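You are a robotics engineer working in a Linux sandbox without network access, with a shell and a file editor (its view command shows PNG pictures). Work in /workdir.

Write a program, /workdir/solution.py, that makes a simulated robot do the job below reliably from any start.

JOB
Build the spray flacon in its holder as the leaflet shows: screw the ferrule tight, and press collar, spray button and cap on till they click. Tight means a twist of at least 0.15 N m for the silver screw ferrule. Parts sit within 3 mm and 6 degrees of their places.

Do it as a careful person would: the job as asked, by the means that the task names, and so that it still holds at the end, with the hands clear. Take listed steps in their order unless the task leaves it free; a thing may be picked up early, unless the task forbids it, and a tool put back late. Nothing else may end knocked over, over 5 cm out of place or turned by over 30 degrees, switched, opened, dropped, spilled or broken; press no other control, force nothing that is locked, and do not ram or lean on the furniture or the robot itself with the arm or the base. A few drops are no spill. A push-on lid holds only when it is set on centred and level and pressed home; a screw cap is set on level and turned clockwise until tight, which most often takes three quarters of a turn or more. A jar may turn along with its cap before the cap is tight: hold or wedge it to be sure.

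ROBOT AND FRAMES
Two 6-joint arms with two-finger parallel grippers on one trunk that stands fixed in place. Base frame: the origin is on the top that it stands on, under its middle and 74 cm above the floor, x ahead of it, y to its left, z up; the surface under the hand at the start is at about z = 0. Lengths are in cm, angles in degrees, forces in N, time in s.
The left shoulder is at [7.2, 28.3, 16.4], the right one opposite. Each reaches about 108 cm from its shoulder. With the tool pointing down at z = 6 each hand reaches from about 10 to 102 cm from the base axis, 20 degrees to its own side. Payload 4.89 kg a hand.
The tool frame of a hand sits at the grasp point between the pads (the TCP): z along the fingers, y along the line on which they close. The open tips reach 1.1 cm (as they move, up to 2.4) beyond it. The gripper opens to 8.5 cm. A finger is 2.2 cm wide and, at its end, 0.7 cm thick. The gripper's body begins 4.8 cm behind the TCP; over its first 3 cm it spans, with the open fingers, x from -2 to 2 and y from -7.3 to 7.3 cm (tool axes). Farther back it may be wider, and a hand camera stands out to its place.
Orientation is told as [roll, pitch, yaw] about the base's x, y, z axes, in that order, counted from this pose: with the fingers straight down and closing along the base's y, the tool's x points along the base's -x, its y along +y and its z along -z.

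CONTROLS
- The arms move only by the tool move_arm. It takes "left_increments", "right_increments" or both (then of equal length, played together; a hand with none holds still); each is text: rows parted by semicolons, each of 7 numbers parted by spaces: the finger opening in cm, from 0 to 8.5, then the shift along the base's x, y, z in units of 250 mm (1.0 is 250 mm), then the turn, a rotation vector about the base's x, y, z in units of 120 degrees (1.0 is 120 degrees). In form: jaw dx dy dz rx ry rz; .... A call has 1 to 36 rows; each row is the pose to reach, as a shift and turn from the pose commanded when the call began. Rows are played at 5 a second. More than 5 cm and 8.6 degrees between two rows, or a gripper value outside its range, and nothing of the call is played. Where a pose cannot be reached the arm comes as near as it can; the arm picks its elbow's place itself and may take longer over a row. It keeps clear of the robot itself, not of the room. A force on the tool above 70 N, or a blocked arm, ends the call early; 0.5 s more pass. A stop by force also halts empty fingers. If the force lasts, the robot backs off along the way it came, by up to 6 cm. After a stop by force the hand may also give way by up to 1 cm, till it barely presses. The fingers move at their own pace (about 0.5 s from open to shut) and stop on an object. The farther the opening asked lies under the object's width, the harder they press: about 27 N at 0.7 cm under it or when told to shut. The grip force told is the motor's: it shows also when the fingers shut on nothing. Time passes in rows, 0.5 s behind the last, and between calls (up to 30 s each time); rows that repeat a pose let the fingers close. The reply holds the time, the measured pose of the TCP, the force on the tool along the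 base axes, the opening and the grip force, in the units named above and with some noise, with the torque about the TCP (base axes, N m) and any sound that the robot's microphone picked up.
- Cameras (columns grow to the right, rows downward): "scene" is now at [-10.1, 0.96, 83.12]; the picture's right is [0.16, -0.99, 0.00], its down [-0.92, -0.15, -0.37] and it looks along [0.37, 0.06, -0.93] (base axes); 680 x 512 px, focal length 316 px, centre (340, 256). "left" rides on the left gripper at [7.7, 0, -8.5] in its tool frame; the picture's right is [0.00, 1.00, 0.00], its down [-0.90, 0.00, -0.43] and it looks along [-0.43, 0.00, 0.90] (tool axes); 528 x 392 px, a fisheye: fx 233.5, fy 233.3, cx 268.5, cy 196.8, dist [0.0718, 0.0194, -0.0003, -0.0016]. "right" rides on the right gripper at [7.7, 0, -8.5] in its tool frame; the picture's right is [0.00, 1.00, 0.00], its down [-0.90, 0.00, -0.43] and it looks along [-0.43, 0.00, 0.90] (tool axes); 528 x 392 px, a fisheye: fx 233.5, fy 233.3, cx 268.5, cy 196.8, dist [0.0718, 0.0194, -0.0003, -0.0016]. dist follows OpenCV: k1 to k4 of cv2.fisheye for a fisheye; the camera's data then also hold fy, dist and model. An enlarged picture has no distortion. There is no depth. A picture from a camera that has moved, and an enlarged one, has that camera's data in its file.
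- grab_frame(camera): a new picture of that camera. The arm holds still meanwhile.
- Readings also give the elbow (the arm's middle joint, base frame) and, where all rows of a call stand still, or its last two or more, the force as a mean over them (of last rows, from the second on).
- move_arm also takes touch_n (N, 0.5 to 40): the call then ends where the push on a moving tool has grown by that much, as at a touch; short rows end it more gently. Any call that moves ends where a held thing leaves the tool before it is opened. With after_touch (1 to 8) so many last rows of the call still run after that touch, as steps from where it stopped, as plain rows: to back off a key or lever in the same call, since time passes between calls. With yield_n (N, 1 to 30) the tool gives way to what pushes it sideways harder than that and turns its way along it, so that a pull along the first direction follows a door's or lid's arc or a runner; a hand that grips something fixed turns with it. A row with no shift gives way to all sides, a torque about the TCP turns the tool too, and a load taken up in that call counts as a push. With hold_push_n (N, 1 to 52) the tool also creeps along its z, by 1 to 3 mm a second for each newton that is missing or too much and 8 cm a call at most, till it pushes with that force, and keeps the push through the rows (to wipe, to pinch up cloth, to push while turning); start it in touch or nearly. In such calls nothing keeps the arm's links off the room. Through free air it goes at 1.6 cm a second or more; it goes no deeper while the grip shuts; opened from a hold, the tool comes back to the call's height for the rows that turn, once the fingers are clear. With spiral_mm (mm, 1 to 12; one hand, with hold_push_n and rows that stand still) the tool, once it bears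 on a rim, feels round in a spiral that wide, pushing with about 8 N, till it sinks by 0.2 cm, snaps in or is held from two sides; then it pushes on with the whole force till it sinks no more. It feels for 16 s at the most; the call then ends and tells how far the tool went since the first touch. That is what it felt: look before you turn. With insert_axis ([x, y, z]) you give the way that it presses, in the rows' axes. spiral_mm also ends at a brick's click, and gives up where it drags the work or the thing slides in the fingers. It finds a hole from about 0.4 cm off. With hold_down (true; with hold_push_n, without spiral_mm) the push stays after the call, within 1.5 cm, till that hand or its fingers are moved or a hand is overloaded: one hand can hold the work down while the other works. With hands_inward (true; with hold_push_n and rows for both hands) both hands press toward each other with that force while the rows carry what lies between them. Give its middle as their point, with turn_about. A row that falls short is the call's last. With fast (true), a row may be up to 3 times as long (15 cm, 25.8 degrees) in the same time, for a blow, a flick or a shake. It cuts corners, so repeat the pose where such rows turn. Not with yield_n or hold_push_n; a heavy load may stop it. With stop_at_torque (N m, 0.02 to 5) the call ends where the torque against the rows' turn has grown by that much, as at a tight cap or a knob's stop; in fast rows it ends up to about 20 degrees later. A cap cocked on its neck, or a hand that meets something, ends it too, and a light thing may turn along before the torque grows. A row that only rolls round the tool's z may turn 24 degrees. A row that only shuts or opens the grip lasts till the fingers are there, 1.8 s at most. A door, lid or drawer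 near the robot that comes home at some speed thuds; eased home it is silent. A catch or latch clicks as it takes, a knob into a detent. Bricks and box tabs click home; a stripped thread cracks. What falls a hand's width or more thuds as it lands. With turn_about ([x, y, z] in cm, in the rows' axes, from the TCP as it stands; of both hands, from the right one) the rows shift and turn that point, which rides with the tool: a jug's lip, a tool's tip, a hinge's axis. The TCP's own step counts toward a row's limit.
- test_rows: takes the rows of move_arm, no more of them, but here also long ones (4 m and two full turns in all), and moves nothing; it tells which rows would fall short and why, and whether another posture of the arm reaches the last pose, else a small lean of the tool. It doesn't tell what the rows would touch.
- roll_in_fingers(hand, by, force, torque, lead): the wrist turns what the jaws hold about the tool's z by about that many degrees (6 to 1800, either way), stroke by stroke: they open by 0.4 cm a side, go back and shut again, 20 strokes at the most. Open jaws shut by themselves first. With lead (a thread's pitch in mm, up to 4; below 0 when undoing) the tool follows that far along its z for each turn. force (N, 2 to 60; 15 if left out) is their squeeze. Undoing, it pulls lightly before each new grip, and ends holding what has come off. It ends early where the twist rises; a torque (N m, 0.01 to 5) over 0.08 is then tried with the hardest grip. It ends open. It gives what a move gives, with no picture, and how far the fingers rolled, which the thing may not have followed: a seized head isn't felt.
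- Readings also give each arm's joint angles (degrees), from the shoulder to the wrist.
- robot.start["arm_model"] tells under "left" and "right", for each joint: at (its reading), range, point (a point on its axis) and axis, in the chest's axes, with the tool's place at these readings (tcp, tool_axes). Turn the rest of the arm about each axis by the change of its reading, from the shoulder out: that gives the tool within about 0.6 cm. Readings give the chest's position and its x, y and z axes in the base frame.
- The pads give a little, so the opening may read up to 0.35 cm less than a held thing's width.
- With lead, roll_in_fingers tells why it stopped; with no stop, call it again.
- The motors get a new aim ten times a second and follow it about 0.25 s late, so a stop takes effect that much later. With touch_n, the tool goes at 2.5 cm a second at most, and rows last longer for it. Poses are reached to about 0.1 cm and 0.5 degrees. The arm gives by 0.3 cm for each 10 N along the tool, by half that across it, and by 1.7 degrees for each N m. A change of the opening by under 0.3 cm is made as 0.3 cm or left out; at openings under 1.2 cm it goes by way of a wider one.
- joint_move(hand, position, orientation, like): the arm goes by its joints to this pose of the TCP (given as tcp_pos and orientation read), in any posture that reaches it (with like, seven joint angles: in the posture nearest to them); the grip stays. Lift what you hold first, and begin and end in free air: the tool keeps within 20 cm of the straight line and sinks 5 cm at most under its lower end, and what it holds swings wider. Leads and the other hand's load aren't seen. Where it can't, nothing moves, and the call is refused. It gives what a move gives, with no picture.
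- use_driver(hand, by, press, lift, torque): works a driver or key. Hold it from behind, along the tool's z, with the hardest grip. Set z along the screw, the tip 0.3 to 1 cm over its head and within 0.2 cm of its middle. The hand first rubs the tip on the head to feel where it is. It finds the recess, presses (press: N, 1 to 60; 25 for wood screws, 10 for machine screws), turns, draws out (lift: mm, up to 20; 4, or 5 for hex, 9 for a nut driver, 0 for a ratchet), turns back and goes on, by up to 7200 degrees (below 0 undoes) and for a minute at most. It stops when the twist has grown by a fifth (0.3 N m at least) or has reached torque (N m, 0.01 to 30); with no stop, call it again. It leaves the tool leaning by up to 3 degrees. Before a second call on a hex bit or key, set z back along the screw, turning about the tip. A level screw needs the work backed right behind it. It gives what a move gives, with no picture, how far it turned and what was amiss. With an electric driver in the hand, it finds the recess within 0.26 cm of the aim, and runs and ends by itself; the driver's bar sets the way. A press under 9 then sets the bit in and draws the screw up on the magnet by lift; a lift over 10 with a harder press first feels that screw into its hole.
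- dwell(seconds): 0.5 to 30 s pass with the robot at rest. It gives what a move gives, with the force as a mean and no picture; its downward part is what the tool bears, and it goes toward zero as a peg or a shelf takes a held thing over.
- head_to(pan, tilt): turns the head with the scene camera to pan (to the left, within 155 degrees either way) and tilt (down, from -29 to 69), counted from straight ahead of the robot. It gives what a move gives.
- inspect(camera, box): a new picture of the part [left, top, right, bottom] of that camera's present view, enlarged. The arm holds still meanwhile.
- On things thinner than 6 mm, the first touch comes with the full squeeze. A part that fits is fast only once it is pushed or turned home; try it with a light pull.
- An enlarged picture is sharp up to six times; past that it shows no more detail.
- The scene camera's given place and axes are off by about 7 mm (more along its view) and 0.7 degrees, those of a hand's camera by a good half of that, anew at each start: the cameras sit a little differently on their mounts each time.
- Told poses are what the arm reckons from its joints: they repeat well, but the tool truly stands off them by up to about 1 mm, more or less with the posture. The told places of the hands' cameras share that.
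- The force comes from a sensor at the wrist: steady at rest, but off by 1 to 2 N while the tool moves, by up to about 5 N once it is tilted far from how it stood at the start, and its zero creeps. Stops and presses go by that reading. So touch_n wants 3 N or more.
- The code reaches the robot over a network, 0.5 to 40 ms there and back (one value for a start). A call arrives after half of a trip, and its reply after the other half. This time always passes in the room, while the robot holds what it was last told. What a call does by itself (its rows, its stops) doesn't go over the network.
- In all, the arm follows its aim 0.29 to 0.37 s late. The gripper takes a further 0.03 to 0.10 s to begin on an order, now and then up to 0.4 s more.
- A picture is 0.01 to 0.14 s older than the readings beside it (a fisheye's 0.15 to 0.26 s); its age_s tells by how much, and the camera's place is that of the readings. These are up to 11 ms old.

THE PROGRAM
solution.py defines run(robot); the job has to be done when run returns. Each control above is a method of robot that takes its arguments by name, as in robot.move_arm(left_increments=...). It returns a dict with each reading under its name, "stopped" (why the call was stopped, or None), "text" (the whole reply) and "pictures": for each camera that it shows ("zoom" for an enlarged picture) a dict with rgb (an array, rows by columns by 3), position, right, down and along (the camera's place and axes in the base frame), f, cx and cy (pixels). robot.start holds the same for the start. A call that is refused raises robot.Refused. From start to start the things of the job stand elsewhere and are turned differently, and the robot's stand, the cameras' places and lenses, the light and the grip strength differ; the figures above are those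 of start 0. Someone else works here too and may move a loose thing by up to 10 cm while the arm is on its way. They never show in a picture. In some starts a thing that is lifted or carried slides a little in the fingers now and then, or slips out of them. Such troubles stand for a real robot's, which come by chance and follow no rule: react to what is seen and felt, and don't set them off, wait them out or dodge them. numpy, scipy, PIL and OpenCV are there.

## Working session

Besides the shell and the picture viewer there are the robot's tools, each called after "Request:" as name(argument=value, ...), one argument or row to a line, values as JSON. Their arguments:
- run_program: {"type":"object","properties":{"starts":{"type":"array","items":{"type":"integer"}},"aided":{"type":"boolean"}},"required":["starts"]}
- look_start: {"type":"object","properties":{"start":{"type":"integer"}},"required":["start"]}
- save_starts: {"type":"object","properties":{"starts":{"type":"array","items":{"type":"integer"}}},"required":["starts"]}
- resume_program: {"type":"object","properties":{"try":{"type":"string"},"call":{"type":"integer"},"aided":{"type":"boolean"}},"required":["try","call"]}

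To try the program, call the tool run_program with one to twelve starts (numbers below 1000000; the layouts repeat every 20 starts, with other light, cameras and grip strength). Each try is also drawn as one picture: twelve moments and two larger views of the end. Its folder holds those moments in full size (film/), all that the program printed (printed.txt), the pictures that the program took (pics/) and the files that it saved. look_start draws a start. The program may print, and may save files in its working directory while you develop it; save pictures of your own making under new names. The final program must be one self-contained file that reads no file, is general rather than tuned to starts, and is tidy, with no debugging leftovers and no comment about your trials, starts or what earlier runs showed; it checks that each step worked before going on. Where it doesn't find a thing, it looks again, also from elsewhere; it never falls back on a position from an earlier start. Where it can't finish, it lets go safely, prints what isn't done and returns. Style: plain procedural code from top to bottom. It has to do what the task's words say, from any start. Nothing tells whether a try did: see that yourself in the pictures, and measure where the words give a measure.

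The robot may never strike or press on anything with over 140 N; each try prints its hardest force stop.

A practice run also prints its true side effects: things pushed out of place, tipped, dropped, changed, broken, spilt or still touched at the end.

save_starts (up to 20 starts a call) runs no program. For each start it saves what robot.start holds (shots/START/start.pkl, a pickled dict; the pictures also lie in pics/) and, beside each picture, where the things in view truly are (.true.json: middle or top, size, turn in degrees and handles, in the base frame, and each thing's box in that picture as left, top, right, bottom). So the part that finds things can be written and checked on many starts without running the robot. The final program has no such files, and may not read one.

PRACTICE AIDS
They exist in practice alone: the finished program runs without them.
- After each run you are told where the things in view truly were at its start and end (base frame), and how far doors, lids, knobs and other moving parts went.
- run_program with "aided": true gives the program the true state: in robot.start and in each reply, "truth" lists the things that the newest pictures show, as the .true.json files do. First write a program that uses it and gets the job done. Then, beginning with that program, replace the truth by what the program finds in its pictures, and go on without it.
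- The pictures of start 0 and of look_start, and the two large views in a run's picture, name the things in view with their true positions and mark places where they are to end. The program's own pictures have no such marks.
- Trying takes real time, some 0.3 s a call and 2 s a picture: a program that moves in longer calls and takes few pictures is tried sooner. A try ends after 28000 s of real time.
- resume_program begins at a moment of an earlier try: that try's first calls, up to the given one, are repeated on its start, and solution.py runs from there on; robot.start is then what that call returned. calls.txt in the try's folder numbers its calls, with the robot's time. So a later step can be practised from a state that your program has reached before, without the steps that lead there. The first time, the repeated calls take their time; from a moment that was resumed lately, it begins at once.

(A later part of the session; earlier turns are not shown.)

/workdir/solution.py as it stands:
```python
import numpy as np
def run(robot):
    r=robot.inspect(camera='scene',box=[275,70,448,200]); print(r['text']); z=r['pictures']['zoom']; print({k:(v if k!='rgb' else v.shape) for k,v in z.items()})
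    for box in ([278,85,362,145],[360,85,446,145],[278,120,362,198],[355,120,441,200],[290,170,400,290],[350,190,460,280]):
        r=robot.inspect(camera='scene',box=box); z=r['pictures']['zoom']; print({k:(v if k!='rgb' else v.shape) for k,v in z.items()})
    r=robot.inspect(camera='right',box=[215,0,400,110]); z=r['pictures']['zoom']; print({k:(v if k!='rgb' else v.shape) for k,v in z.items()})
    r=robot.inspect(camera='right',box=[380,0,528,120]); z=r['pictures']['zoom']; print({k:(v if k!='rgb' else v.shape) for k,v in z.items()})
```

View /workdir/runs/002_start0/pics/001_zoom.png

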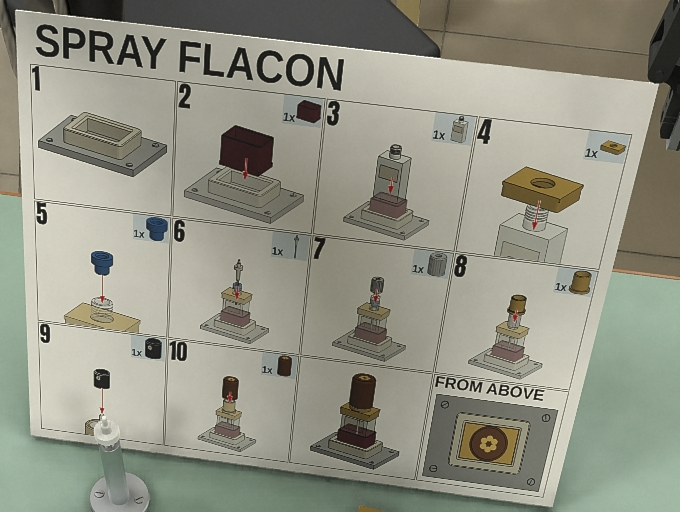

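```bash
cd /workdir; cat > mont.py <<'E'
import sys
from PIL import Image, ImageDraw
out=sys.argv[1]; nc=int(sys.argv[2]); sc=float(sys.argv[3]); fs=sys.argv[4:]
ims=[Image.open(f).convert('RGB') for f in fs]
ims=[i.resize((int(i.width*sc),int(i.height*sc)),Image.LANCZOS) for i in ims]
w=max(i.width for i in ims);h=max(i.height for i in ims)
W=Image.new('RGB',(w*nc,h*((len(ims)+nc-1)//nc)))
for k,i in enumerate(ims):
    W.paste(i,((k%nc)*w,(k//nc)*h))
    p=fs[k].split('/')
    ImageDraw.Draw(W).text(((k%nc)*w+3,(k//nc)*h+3),(p[-3]+' ' if len(p)>2 else '')+p[-1][:-4],fill=(255,255,0),stroke_width=1,stroke_fill=(0,0,0))
W.save(out)
E
P=runs/002_start0/pics; python3 mont.py pics/a.png 2 1.3 $P/00[2-5]_zoom.png;  python3 mont.py pics/b.png 2 1.3 $P/00[6-9]_zoom.png
```

```text
(no output)
```

View /workdir/pics/a.png

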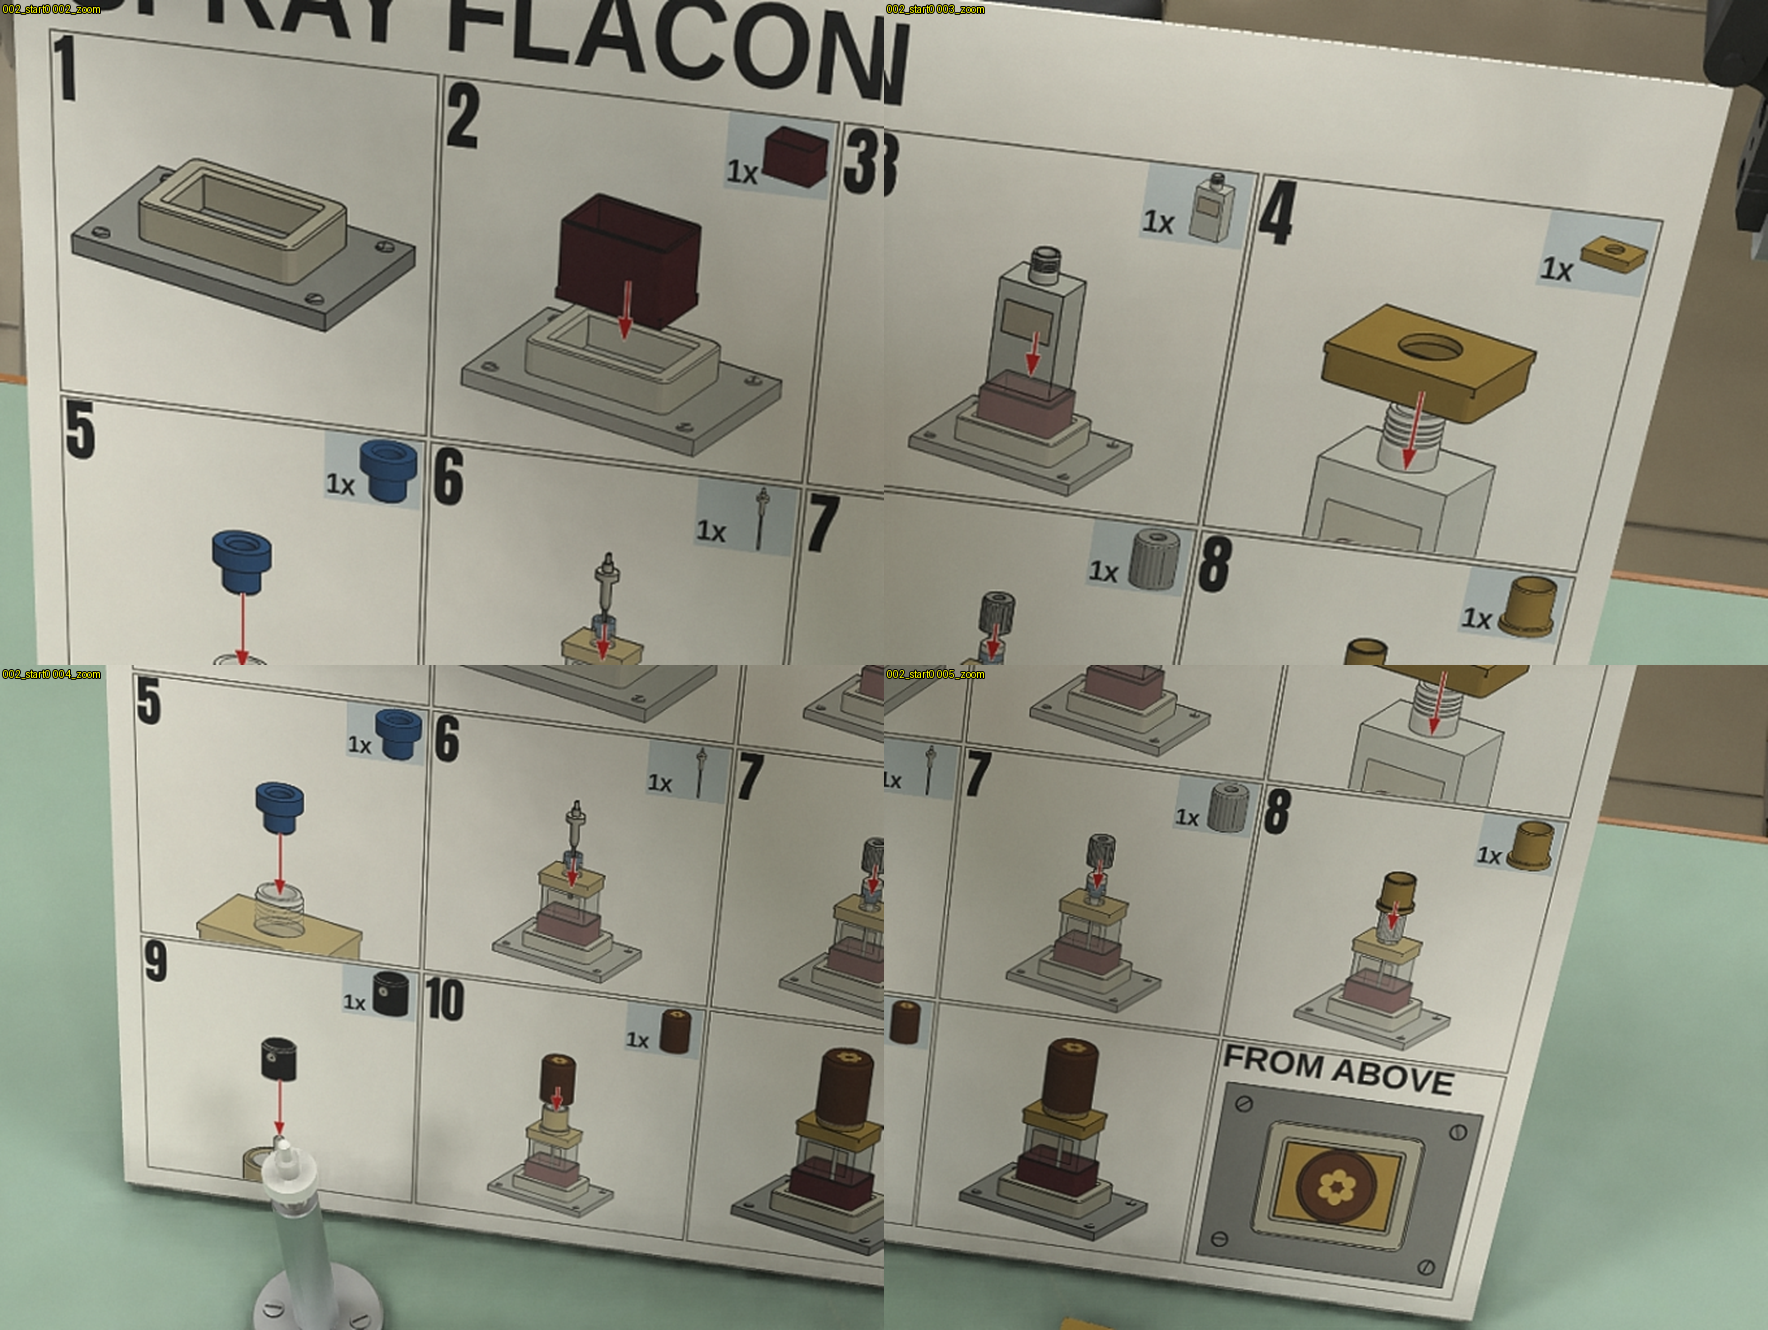

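View /workdir/pics/b.png

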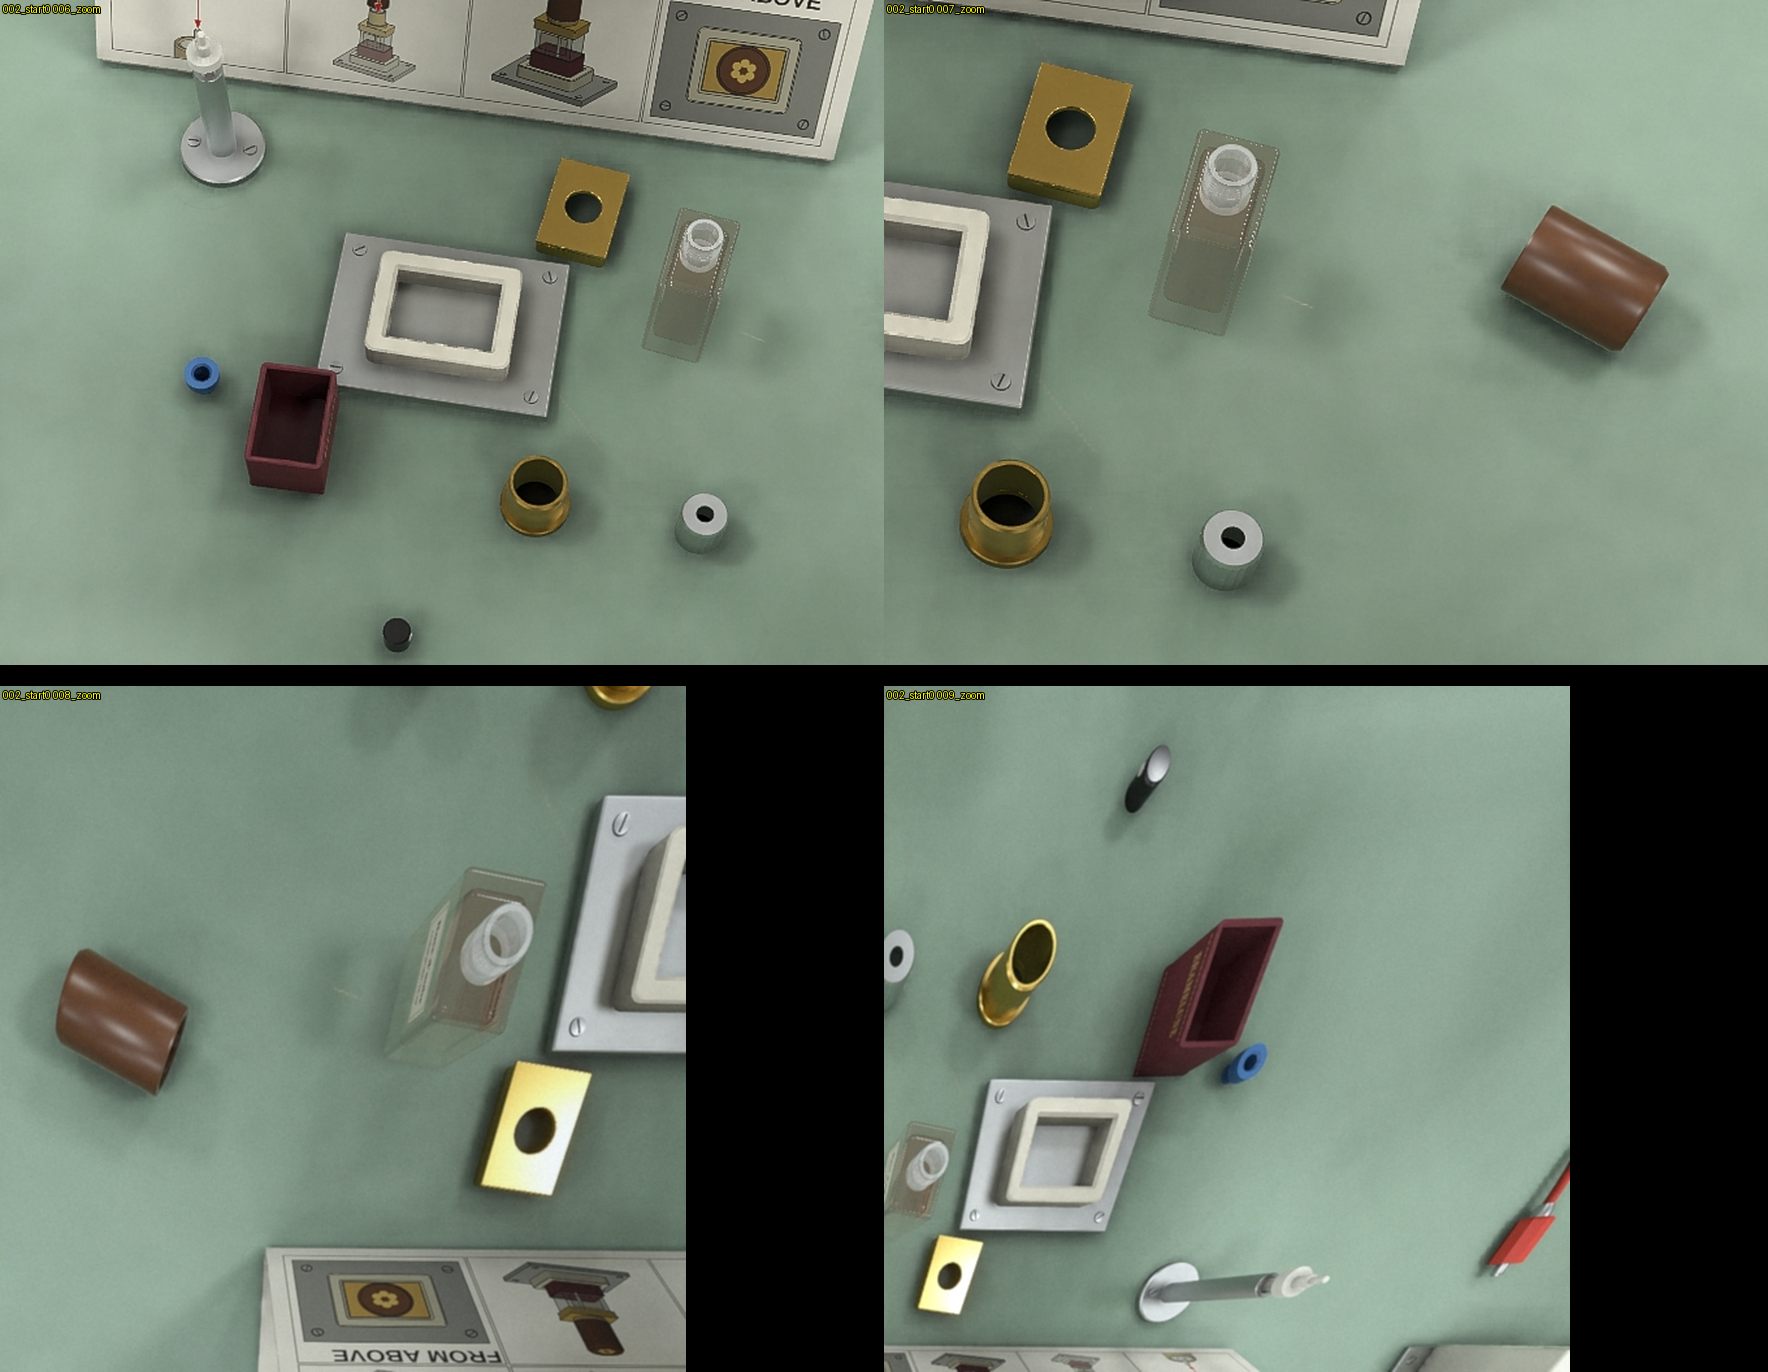

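```bash
cd /workdir; mkdir -p dev; cat > dev/base.py <<'E'
import numpy as np, cv2, time, json, pickle
from scipy.spatial.transform import Rotation as Rot
DOWN=np.diag([-1.,1.,-1.])
S={}
def down(yaw,pitch=0):
    return Rot.from_euler('ZY',[yaw,pitch],degrees=True).as_matrix()@DOWN
def note(r):
    S['r']=r
    return r
def pose(h):
    r=S['r']
    return np.array(r[h+'_tcp_pos'],float), Rot.from_euler('xyz',r[h+'_orientation'],degrees=True).as_matrix()@DOWN
def rows_to(h,p,R,jaw,step=4.0,astep=8.0,hold=0):
    p0,R0=pose(h)
    d=np.array(p,float)-p0; rv=Rot.from_matrix(R@R0.T).as_rotvec(degrees=True)
    n=int(max(1,np.ceil(np.linalg.norm(d)/step),np.ceil(np.linalg.norm(rv)/astep)))
    ks=list(range(1,n+1))+[n]*hold
    return '; '.join(' '.join('%.5f'%v for v in [jaw,*(d*k/n/25),*(rv*k/n/120)]) for k in ks)
def go(h,p,R=None,jaw=None,step=4.0,astep=8.0,hold=0,quiet=False,**kw):
    if R is None: R=pose(h)[1]
    if jaw is None: jaw=S.get('jaw'+h,8.5)
    S['jaw'+h]=jaw
    t=time.time()
    r=note(S['robot'].move_arm(**{h+'_increments':rows_to(h,p,R,jaw,step,astep,hold)},**kw))
    if not quiet: print('go',h,np.round(p,2),kw,'->',r[h+'_tcp_pos'],r[h+'_orientation'],'F',r[h+'_wrist_force'],'T',r[h+'_torque'],'w',r[h+'_grip_width'],r[h+'_grip_force'],r['stopped'],'t',r['t'],list(r.get('pictures',{})),'real %.1f'%(time.time()-t), extra(r))
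    return r
def extra(r):
    return [l for l in r['text'].split('\n') if not l.startswith(('t:','left_','right_','chest','head'))]
def proj(pic,P):
    P=np.atleast_2d(P)-pic['position']
    x=P@pic['right'];y=P@pic['down'];z=P@pic['along']
    if 'dist' in pic and pic.get('model')=='fisheye':
        r=np.hypot(x,y);th=np.arctan2(r,z);k=pic['dist']
        td=th*(1+k[0]*th**2+k[1]*th**4+k[2]*th**6+k[3]*th**8)
        return np.c_[pic['cx']+pic['f']*td*x/r,pic['cy']+pic['fy']*td*y/r]
    return np.c_[pic['cx']+pic['f']*x/z,pic['cy']+pic['f']*y/z]
def zoom(h,P,rad):
    pic=note(S['robot'].grab_frame(camera=h))['pictures'][h]
    c=proj(pic,P)[0]; r=pic['f']*rad/np.linalg.norm(np.array(P)-pic['position'])
    box=[int(max(0,c[0]-r)),int(max(0,c[1]-r)),int(min(pic['rgb'].shape[1],c[0]+r)),int(min(pic['rgb'].shape[0],c[1]+r))]
    z=note(S['robot'].inspect(camera=h,box=box))['pictures']['zoom']
    S.setdefault('log',[]).append((h,pose(h),pic,z,box))
    return z
E
cat > dev/e1.py <<'E'
def run(robot):
    S['robot']=robot; note(robot.start)
    print(robot.start['truth'][:2])
    h='right'
    r=go(h,[32,-10,30],down(0)); print(r['text'])
    go('left',[35,45,32],down(0))
    go(h,[32,5.5,20],down(0))
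    H=[32,5.5,1]
    zoom(h,H,9)
    go(h,[32,5.5,13],down(0))
    for yaw in (0,-90,0,90,175):
        go(h,[32,5.5,13],down(yaw)); print(S['r']['right_joint angles'])
        zoom(h,H,8)
    go(h,[32,5.5,13],down(90));go(h,[32,5.5,13],down(0))
    for P,z,rad in (([25.2,13.1,2],9,4.5),([27.6,18.5,1],7,2.2),([23.8,.2,1.6],7,3),([23.6,-8.2,1.3],7,2.5),([15.5,6,.7],6,2),([41,.1,.6],13,4.5),([35.7,-6,6],14,5),([37,-20.8,2],9,4.5)):
        p=pose(h)[0]; go(h,[p[0],p[1],15],quiet=True)
        go(h,[P[0],P[1],15],down(0),quiet=True); go(h,[P[0],P[1],z],down(0))
        zoom(h,P,rad)
    go(h,[30,-20,15],down(0))
    r=robot.grab_frame(camera='scene')
    c=proj(r['pictures']['scene'],[30,-20,22])[0]
    robot.inspect(camera='scene',box=[int(c[0]-70),int(c[1]-70),int(c[0]+70),int(c[1]+60)])
    pickle.dump(S['log'],open('log.pkl','wb'))
E
cat dev/base.py dev/e1.py > solution.py
```

```text
(no output)
```

Request:
run_program(
  starts=[0],
  aided=true,
)

```text
start 0: the program crashed; ended at 6 s after 5 calls; force stops 0; side effects: none; picture: runs/003_start0/film.png
truly, at the start (base frame, cm): leather sleeve middle [25.2, 13.1, 1.8], turned -178.0 degrees; square flacon middle [35.7, -6.0, 4.5], turned -8.0 degrees; gold shoulder plate middle [41.0, 0.1, 0.6], turned 173.0 degrees; blue neck insert middle [27.6, 18.5, 0.8], turned 151.0 degrees; dip tube pump middle [42.0, 20.5, 5.8], turned -90.0 degrees; silver screw ferrule middle [23.6, -8.2, 1.3], turned -94.0 degrees; gold collar middle [23.8, 0.2, 1.6], turned -23.0 degrees; black spray button middle [15.5, 6.0, 0.7], turned -8.0 degrees; walnut cap middle [37.0, -20.8, 1.9], turned 65.0 degrees; flacon leaflet middle [56.2, 7.8, 13.3], turned -90.0 degrees; red hose coupling middle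 [37.9, 48.5, 0.8], turned -90.0 degrees
truly, at the end (base frame, cm): leather sleeve middle [25.2, 13.1, 1.8], turned -178.0 degrees; square flacon middle [35.7, -6.0, 4.5], turned -8.0 degrees; gold shoulder plate middle [41.0, 0.1, 0.6], turned 173.0 degrees; blue neck insert middle [27.6, 18.5, 0.8], turned 151.0 degrees; dip tube pump middle [42.0, 20.5, 5.8], turned -90.0 degrees; silver screw ferrule middle [23.6, -8.2, 1.3], turned -94.0 degrees; gold collar middle [23.8, 0.2, 1.6], turned -23.0 degrees; black spray button middle [15.5, 6.0, 0.7], turned -8.0 degrees; walnut cap middle [37.0, -20.8, 1.9], turned 65.0 degrees; flacon leaflet middle [56.2, 7.8, 13.3], turned -90.0 degrees; red hose coupling middle [37.9, 48.5, 0.8], turned -90.0 degrees; red hose coupling middle [37.9, 58.5, 0.8], turned -90.0 degrees; blue hose coupling middle [37.9, 66.5, 0.8], turned -90.0 degrees
[{'name': 'leather sleeve', 'centre': [25.2, 13.1, 1.8], 'size': [5.5, 3.9, 3.6], 'yaw': -178.0, 'tilt': 0, 'foot_top_z': [0.0, 3.6]}, {'name': 'square flacon', 'centre': [35.7, -6.0, 4.5], 'size': [4.8, 3.2, 9.0], 'yaw': -8.0, 'tilt': 0, 'foot_top_z': [0.0, 9.0]}]
go right [ 32 -10  30] {} -> [32.01, -10.02, 30.01] [-0.1, -0.1, -0.1] F [0.2, -0.1, 0.4] T [0.02, 0.03, 0.0] w 8.52 0.1 None t 1.9 [] real 2.1 ["right joints allow a turn about the tool's z of: [140.0, -200.0]"]
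t: 1.9
left_tcp_pos: [60.82, 33.19, 30.47]
left_orientation: [-0.1, 0.0, 0.0]
left_wrist_force: [0.1, 0.1, 0.2]
left_torque: [-0.01, 0.01, -0.01]
left_grip_width: 8.52
left_grip_force: 0.1
left_joint angles: [-4.9, 6.6, 0.0, 89.2, 95.8, 89.9, -4.9]
left_elbow: [10.9, 41.71, 58.61]
right_tcp_pos: [32.01, -10.02, 30.01]
right_orientation: [-0.1, -0.1, -0.1]
right_wrist_force: [0.2, -0.1, 0.4]
right_torque: [0.02, 0.03, 0.0]
right_grip_width: 8.52
right_grip_force: 0.1
right_joint angles: [32.0, -13.7, 0.0, 108.8, 95.2, 90.1, 32.1]
right_elbow: [-2.89, -46.7, 57.72]
right joints allow a turn about the tool's z of: [140.0, -200.0]
chest position: [0.01, 0.0, 16.39]
chest axes: [[1.0, 0.0, 0.0], [0.0, 1.0, 0.0], [0.0, 0.0, 1.0]]
head pan, tilt: [9.2, 68.1]
go left [35 45 32] {} -> [35.05, 44.95, 32.01] [-0.1, -0.3, 0.0] F [0.1, -0.2, 0.3] T [0.05, 0.02, 0.0] w 8.52 0.1 None t 4.2 [] real 2.2 ["left joints allow a turn about the tool's z of: [140.0, -200.0]"]
go right [32.   5.5 20. ] {} -> [31.95, 5.55, 20.0] [-0.2, 0.0, -0.1] F [-0.1, -0.1, 0.3] T [0.01, -0.02, 0.0] w 8.52 0.0 None t 6.0 [] real 1.7 ["right joints allow a turn about the tool's z of: [120.0, -220.0]"]
Traceback (most recent call last):
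  File "solution.py", line 52, in run
    zoom(h,H,9)
    ~~~~^^^^^^^
  File "solution.py", line 42, in zoom
    S.setdefault('log',[]).append((h,pose(h),pic,z,box))
                                     ~~~~^^^
  File "solution.py", line 12, in pose
    return np.array(r[h+'_tcp_pos'],float), Rot.from_euler('xyz',r[h+'_orientation'],degrees=True).as_matrix()@DOWN
                    ~^^^^^^^^^^^^^^
KeyError: 'right_tcp_pos'
```

```bash
cd /workdir; python3 - <<'E'
s=open('dev/base.py').read()
s=s.replace("    S['r']=r\n","    if 'left_tcp_pos' in r: S['r']=r\n")
s=s.replace("'chest','head'))]","'chest','head','left joints','right joints'))]")
open('dev/base.py','w').write(s)
E
cat dev/base.py dev/e1.py > solution.py
```

```text
(no output)
```

Request:
run_program(
  starts=[0],
  aided=true,
)

```text
start 0: the program ran to its end; ended at 58 s after 66 calls; force stops 0; side effects: none; picture: runs/004_start0/film.png
truly, at the start (base frame, cm): leather sleeve middle [25.2, 13.1, 1.8], turned -178.0 degrees; square flacon middle [35.7, -6.0, 4.5], turned -8.0 degrees; gold shoulder plate middle [41.0, 0.1, 0.6], turned 173.0 degrees; blue neck insert middle [27.6, 18.5, 0.8], turned 151.0 degrees; dip tube pump middle [42.0, 20.5, 5.8], turned -90.0 degrees; silver screw ferrule middle [23.6, -8.2, 1.3], turned -94.0 degrees; gold collar middle [23.8, 0.2, 1.6], turned -23.0 degrees; black spray button middle [15.5, 6.0, 0.7], turned -8.0 degrees; walnut cap middle [37.0, -20.8, 1.9], turned 65.0 degrees; flacon leaflet middle [56.2, 7.8, 13.3], turned -90.0 degrees; red hose coupling middle [37.9, 48.5, 0.8], turned -90.0 degrees
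truly, at the end (base frame, cm): leather sleeve middle [25.2, 13.1, 1.8], turned -178.0 degrees; square flacon middle [35.7, -6.0, 4.5], turned -8.0 degrees; gold shoulder plate middle [41.0, 0.1, 0.6], turned 173.0 degrees; blue neck insert middle [27.6, 18.5, 0.8], turned 151.0 degrees; dip tube pump middle [42.0, 20.5, 5.8], turned -90.0 degrees; silver screw ferrule middle [23.6, -8.2, 1.3], turned -94.0 degrees; gold collar middle [23.8, 0.2, 1.6], turned -23.0 degrees; black spray button middle [15.5, 6.0, 0.7], turned -8.0 degrees; walnut cap middle [37.0, -20.8, 1.9], turned 65.0 degrees; red hose coupling middle [37.9, 48.5, 0.8], turned -90.0 degrees; red hose coupling middle [37.9, 58.5, 0.8], turned -90.0 degrees; blue hose coupling middle [37.9, 66.5, 0.8], turned -90.0 degrees; flacon leaflet middle [56.2, 7.8, 13.3], turned -90.0 degrees
one t 8.0 [] real 0.9 []
[47.0, 12.4, 0.0, 109.5, 122.1, 89.9, 47.1]
go right [32.   5.5 13. ] {} -> [32.06, 5.52, 12.99] [-0.4, 0.2, -90.1] F [-0.4, 0.4, 0.0] T [-0.07, -0.06, 0.0] w 8.52 0.0 None t 11.2 [] real 3.1 []
[46.8, 12.5, 0.0, 109.3, 121.7, 89.6, 136.9]
go right [32.   5.5 13. ] {} -> [31.92, 5.53, 13.05] [0.1, 0.1, 0.2] F [-0.7, 0.3, 0.0] T [-0.04, -0.1, 0.0] w 8.52 0.0 None t 14.3 [] real 2.8 []
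[47.0, 12.4, 0.0, 109.4, 121.9, 89.9, 46.8]
go right [32.   5.5 13. ] {} -> [32.01, 5.47, 13.01] [-0.1, 0.0, 89.8] F [-0.3, 0.1, 0.0] T [-0.02, -0.04, -0.01] w 8.52 0.0 None t 17.5 [] real 3.3 []
[47.0, 12.4, 0.0, 109.5, 122.0, 90.1, -42.8]
go right [32.   5.5 13. ] {} -> [32.01, 5.49, 12.98] [0.3, 0.0, 175.2] F [-0.5, -0.2, -0.4] T [0.02, -0.08, -0.01] w 8.52 0.1 None t 20.4 [] real 2.6 []
[47.1, 12.6, 0.0, 109.2, 121.6, 90.2, -128.2]
go right [32.   5.5 13. ] {} -> [32.07, 5.48, 12.94] [-0.1, -0.3, 89.8] F [-0.3, -0.2, -0.2] T [0.02, -0.04, -0.01] w 8.52 0.2 None t 23.4 [] real 2.7 []
go right [32.   5.5 13. ] {} -> [31.97, 5.47, 13.02] [0.1, 0.2, -0.1] F [0.4, 0.2, -0.7] T [-0.01, 0.06, 0.01] w 8.52 0.1 None t 26.6 [] real 3.8 []
go right [25.2 13.1  9. ] {} -> [25.26, 13.07, 8.99] [-0.1, 0.0, 0.3] F [-0.4, 0.1, 0.1] T [-0.02, -0.08, -0.01] w 8.52 0.1 None t 29.9 [] real 1.9 []
go right [27.6 18.5  7. ] {} -> [27.6, 18.53, 6.97] [0.3, 0.0, -0.3] F [-0.3, -0.2, 0.3] T [0.02, -0.05, 0.01] w 8.52 0.0 None t 33.4 [] real 1.1 []
go right [23.8  0.2  7. ] {} -> [23.79, 0.21, 7.03] [-0.4, 0.0, 0.1] F [-0.5, 0.2, 0.7] T [-0.02, -0.08, 0.0] w 8.52 0.0 None t 37.5 [] real 0.8 []
go right [23.6 -8.2  7. ] {} -> [23.67, -8.19, 7.02] [-0.1, 0.0, -0.3] F [0.0, 0.3, 0.2] T [-0.05, -0.02, 0.0] w 8.52 0.0 None t 41.2 [] real 1.7 []
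go right [15.5  6.   6. ] {} -> [15.47, 5.97, 6.03] [-0.2, 0.1, 0.3] F [-0.1, 0.3, 0.3] T [-0.04, -0.02, 0.0] w 8.52 0.1 None t 45.5 [] real 1.2 []
go right [41.   0.1 13. ] {} -> [40.98, 0.15, 12.99] [0.1, -0.1, 0.3] F [-0.5, 0.1, 0.4] T [-0.01, -0.08, 0.0] w 8.52 0.2 None t 49.9 [] real 0.7 []
go right [35.7 -6.  14. ] {} -> [35.63, -5.98, 14.0] [-0.4, -0.1, -0.2] F [0.0, -0.3, 0.7] T [0.03, 0.0, 0.0] w 8.52 0.1 None t 53.0 [] real 0.8 []
go right [ 37.  -20.8   9. ] {} -> [37.04, -20.78, 9.11] [-0.2, 0.2, 0.2] F [0.0, 0.0, 0.0] T [-0.02, -0.02, 0.01] w 8.52 0.0 None t 56.5 [] real 1.0 []
go right [ 30 -20  15] {} -> [29.98, -20.02, 14.88] [-0.1, -0.2, -0.3] F [-0.2, -0.2, 0.3] T [0.04, -0.03, 0.0] w 8.52 0.0 None t 57.9 [] real 1.3 []
```

```bash
cd /workdir; R=runs/004_start0; ls $R $R/pics | grep -v json | tr '\n' ' '; Z=($R/pics/*zoom.png); python3 mont.py pics/a.png 3 1.2 ${Z[@]:6:9};  F=($R/pics/*right.png); python3 mont.py pics/b.png 3 1 ${F[@]:2:3} ${Z[@]:1:3}
```

```text
runs/004_start0: calls.txt film film.png log.pkl pics printed.txt solution.py  runs/004_start0/pics: 000_left.png 000_right.png 000_scene.png 005_right.png 006_zoom.png 009_right.png 010_zoom.png 013_right.png 014_zoom.png 016_right.png 017_zoom.png 020_right.png 021_zoom.png 023_right.png 024_zoom.png 032_right.png 033_zoom.png 037_right.png 038_zoom.png 043_right.png 044_zoom.png 049_right.png 050_zoom.png 055_right.png 056_zoom.png 060_right.png 061_zoom.png 066_right.png 067_zoom.png 072_right.png 073_zoom.png 075_scene.png 076_zoom.png 
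```

View /workdir/pics/a.png

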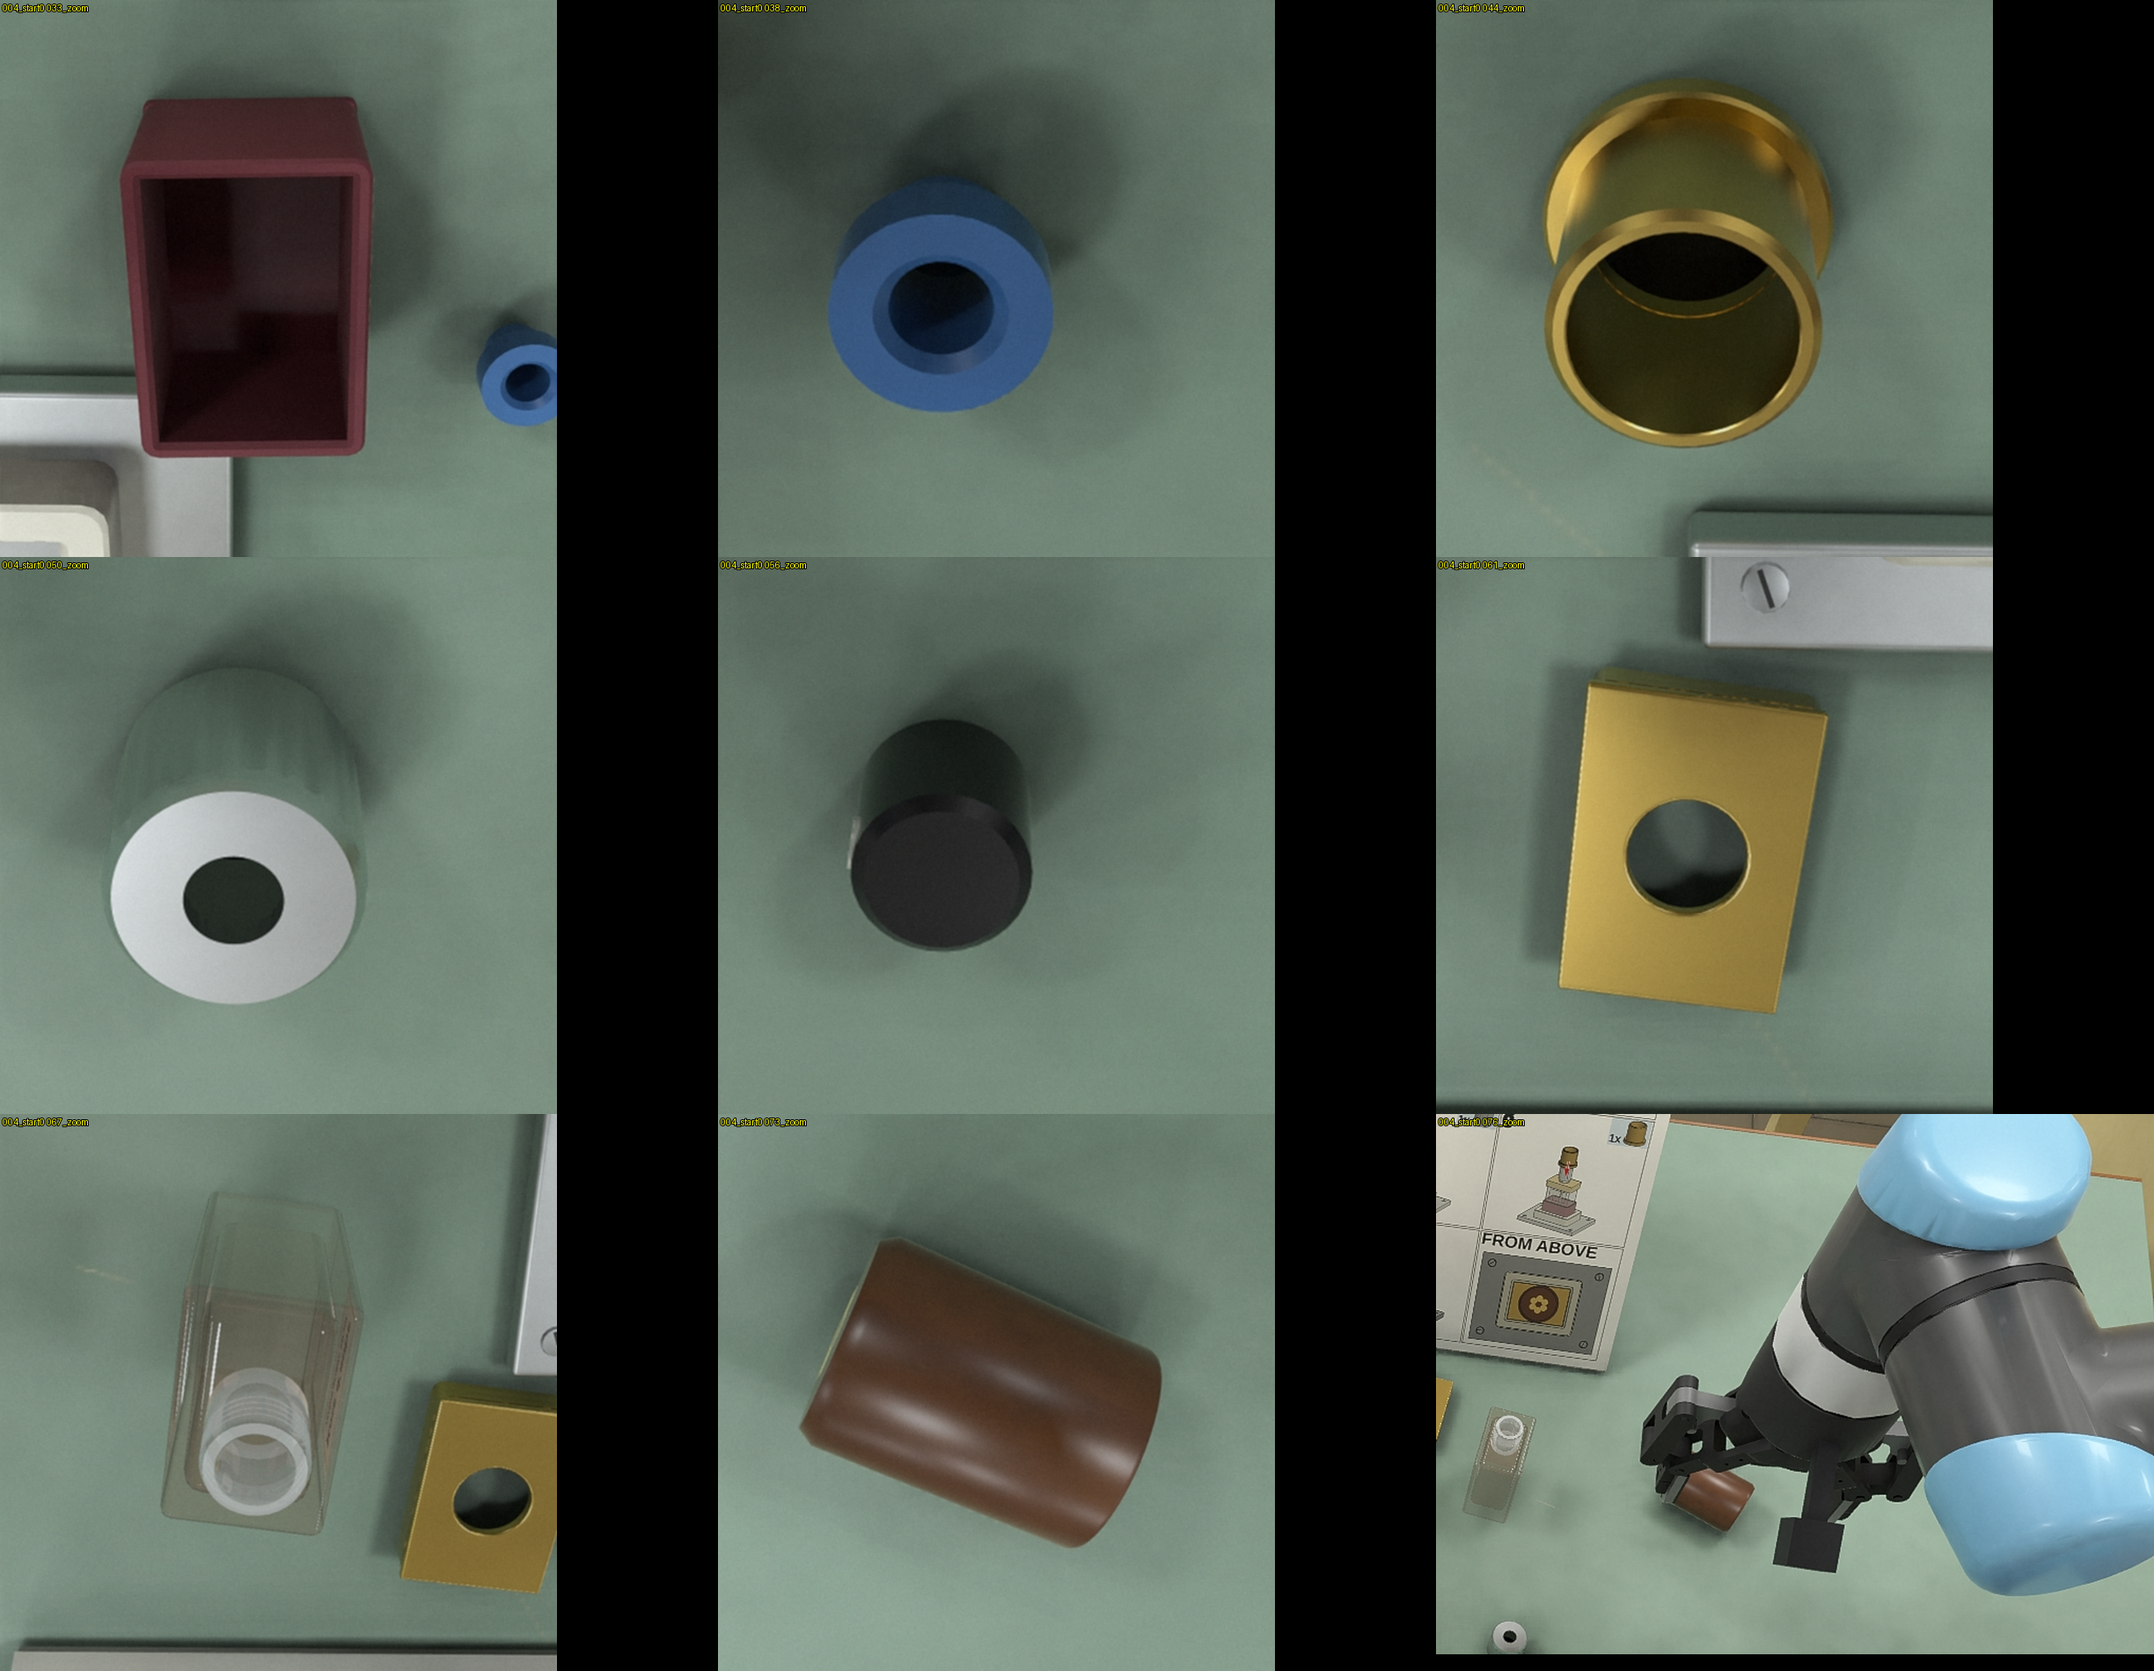

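View /workdir/pics/b.png

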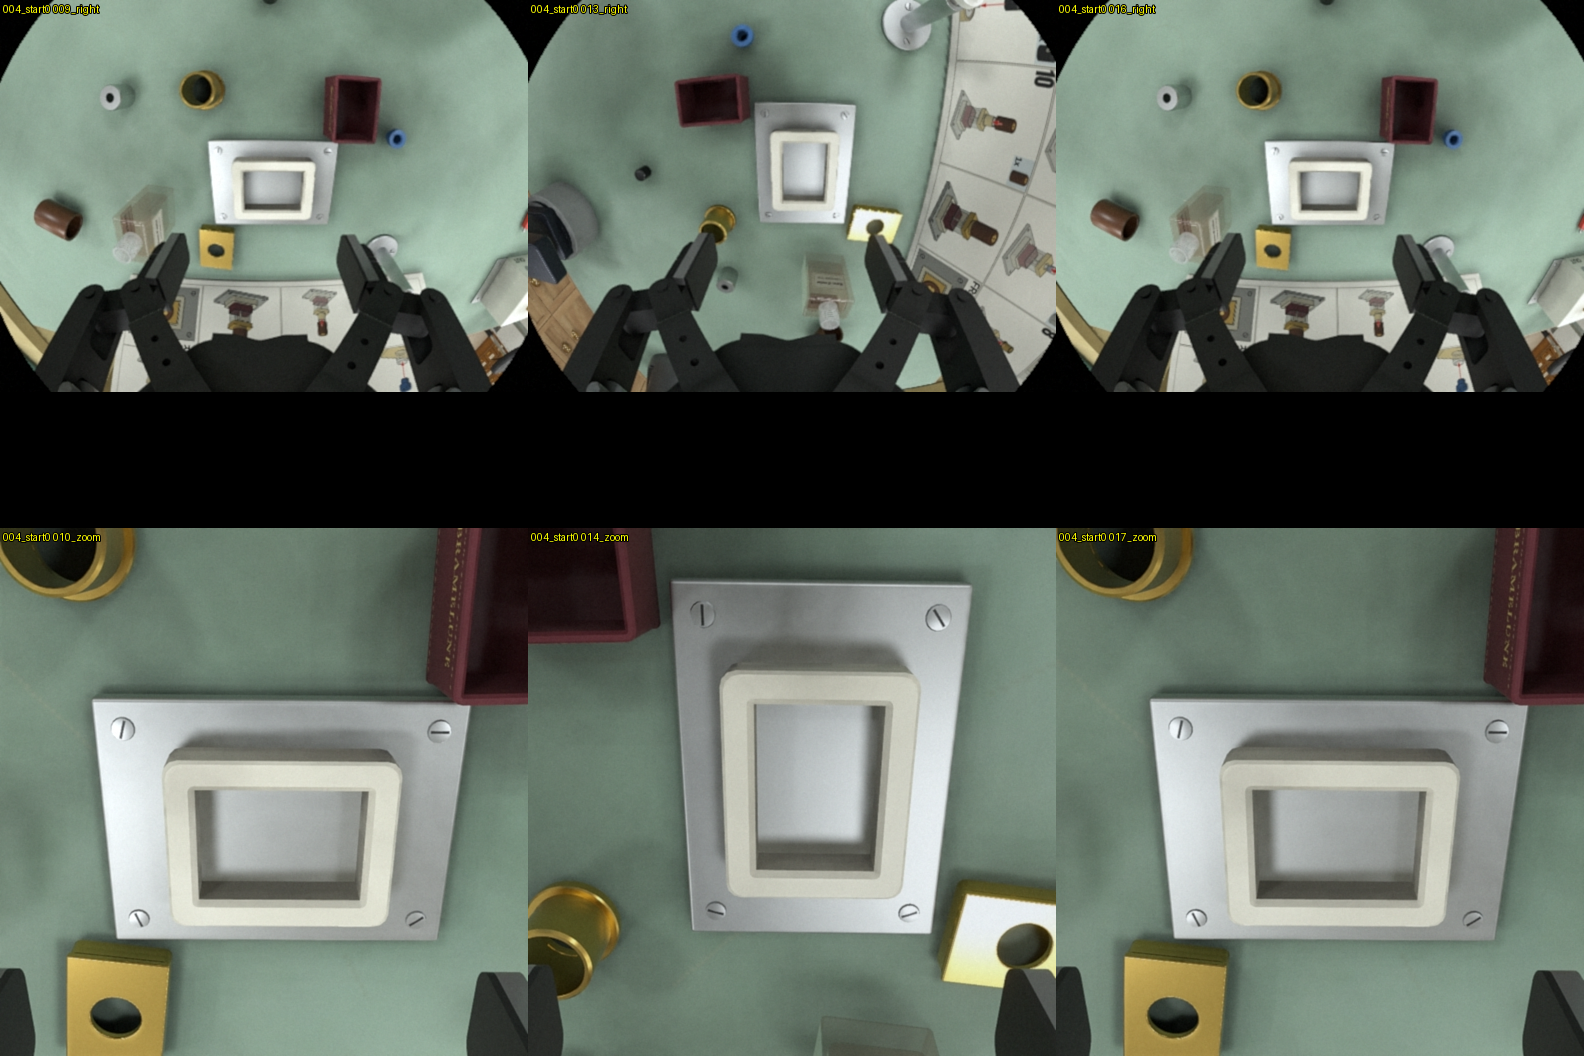

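```bash
cd /workdir; head -c 1500 runs/004_start0/printed.txt | tail -c 900; cat > dev/ortho.py <<'E'
import sys; sys.path.insert(0,'/workdir/dev')
from base import *
def ortho(pic,c,z,half,ppc):
    n=int(2*half*ppc); g=(np.arange(n)+.5)/ppc-half
    X,Y=np.meshgrid(c[0]-g,c[1]-g,indexing='ij')
    uv=proj(pic,np.c_[X.ravel(),Y.ravel(),np.full(X.size,z)]).astype(np.float32).reshape(n,n,2)-.5
    im=cv2.remap(pic['rgb'],uv[...,0],uv[...,1],cv2.INTER_CUBIC)
    return im
def grid(im,ppc,step=1):
    im=im.copy(); n=im.shape[0]
    for k in np.arange(-20,20,step):
        p=int(round(n/2+k*ppc))
        if 0<=p<n: im[p,::4]=(255,255,0) if k else (255,0,0); im[::4,p]=(255,255,0) if k else (255,0,0)
    return im
E
python3 - <<'E'
import sys; sys.path.insert(0,'/workdir/dev')
from ortho import *
L=pickle.load(open('runs/004_start0/log.pkl','rb'))
for l in L[:7]: print(l[4],{k:np.round(v,4) for k,v in l[3].items() if k in('f','cx','cy','position')})
ims=[grid(ortho(L[i][3],[32,5.5],z,7,45),45) for z in (0.6,2.2) for i in (1,2,5)]
cv2.imwrite('pics/a.png',np.vstack([np.hstack(ims[:3]),np.hstack(ims[3:])])[...,::-1])
E
```

```text
1
left_joint angles: [-4.9, 6.6, 0.0, 89.2, 95.8, 89.9, -4.9]
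left_elbow: [10.9, 41.71, 58.61]
right_tcp_pos: [32.01, -10.02, 30.01]
right_orientation: [-0.1, -0.1, -0.1]
right_wrist_force: [0.2, -0.1, 0.4]
right_torque: [0.02, 0.03, 0.0]
right_grip_width: 8.52
right_grip_force: 0.1
right_joint angles: [32.0, -13.7, 0.0, 108.8, 95.2, 90.1, 32.1]
right_elbow: [-2.89, -46.7, 57.72]
right joints allow a turn about the tool's z of: [140.0, -200.0]
chest position: [0.01, 0.0, 16.39]
chest axes: [[1.0, 0.0, 0.0], [0.0, 1.0, 0.0], [0.0, 0.0, 1.0]]
head pan, tilt: [9.2, 68.1]
go left [35 45 32] {} -> [35.05, 44.95, 32.01] [-0.1, -0.3, 0.0] F [0.1, -0.2, 0.3] T [0.05, 0.02, 0.0] w 8.52 0.1 None t 4.2 [] real 2.1 []
go right [32.   5.5 20. ] {} -> [31.95, 5.55, 20.0] [-0.2, 0.0, -0.1] F [-0.1, -0.1, 0.3] T [0.01, -0.02, 0.0] w 8.52 0.0 None t 6.0 [] real 1.6 []
go right [32.   5.5 13. ] {} -> [32.[195, 82, 342, 230] {'position': array([24.35,  5.53, 28.47]), 'f': np.float64(765.4), 'cx': np.float64(263.8), 'cy': np.float64(414.2)}
[182, 90, 353, 261] {'position': array([24.33,  5.47, 21.52]), 'f': np.float64(657.4), 'cx': np.float64(267.1), 'cy': np.float64(333.3)}
[182, 91, 353, 262] {'position': array([32.21, 13.12, 21.49]), 'f': np.float64(657.8), 'cx': np.float64(267.0), 'cy': np.float64(330.2)}
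[182, 91, 353, 261] {'position': array([24.34,  5.44, 21.52]), 'f': np.float64(657.8), 'cx': np.float64(267.0), 'cy': np.float64(331.7)}
[184, 92, 354, 262] {'position': array([32.03, -2.28, 21.47]), 'f': np.float64(662.4), 'cx': np.float64(262.1), 'cy': np.float64(328.6)}
[181, 92, 352, 263] {'position': array([39.73,  4.85, 21.47]), 'f': np.float64(658.2), 'cx': np.float64(270.5), 'cy': np.float64(326.9)}
[208, 137, 331, 260] {'position': array([17.64, 12.99, 17.45]), 'f': np.float64(963.9), 'cx': np.float64(259.5), 'cy': np.float64(256.3)}
```

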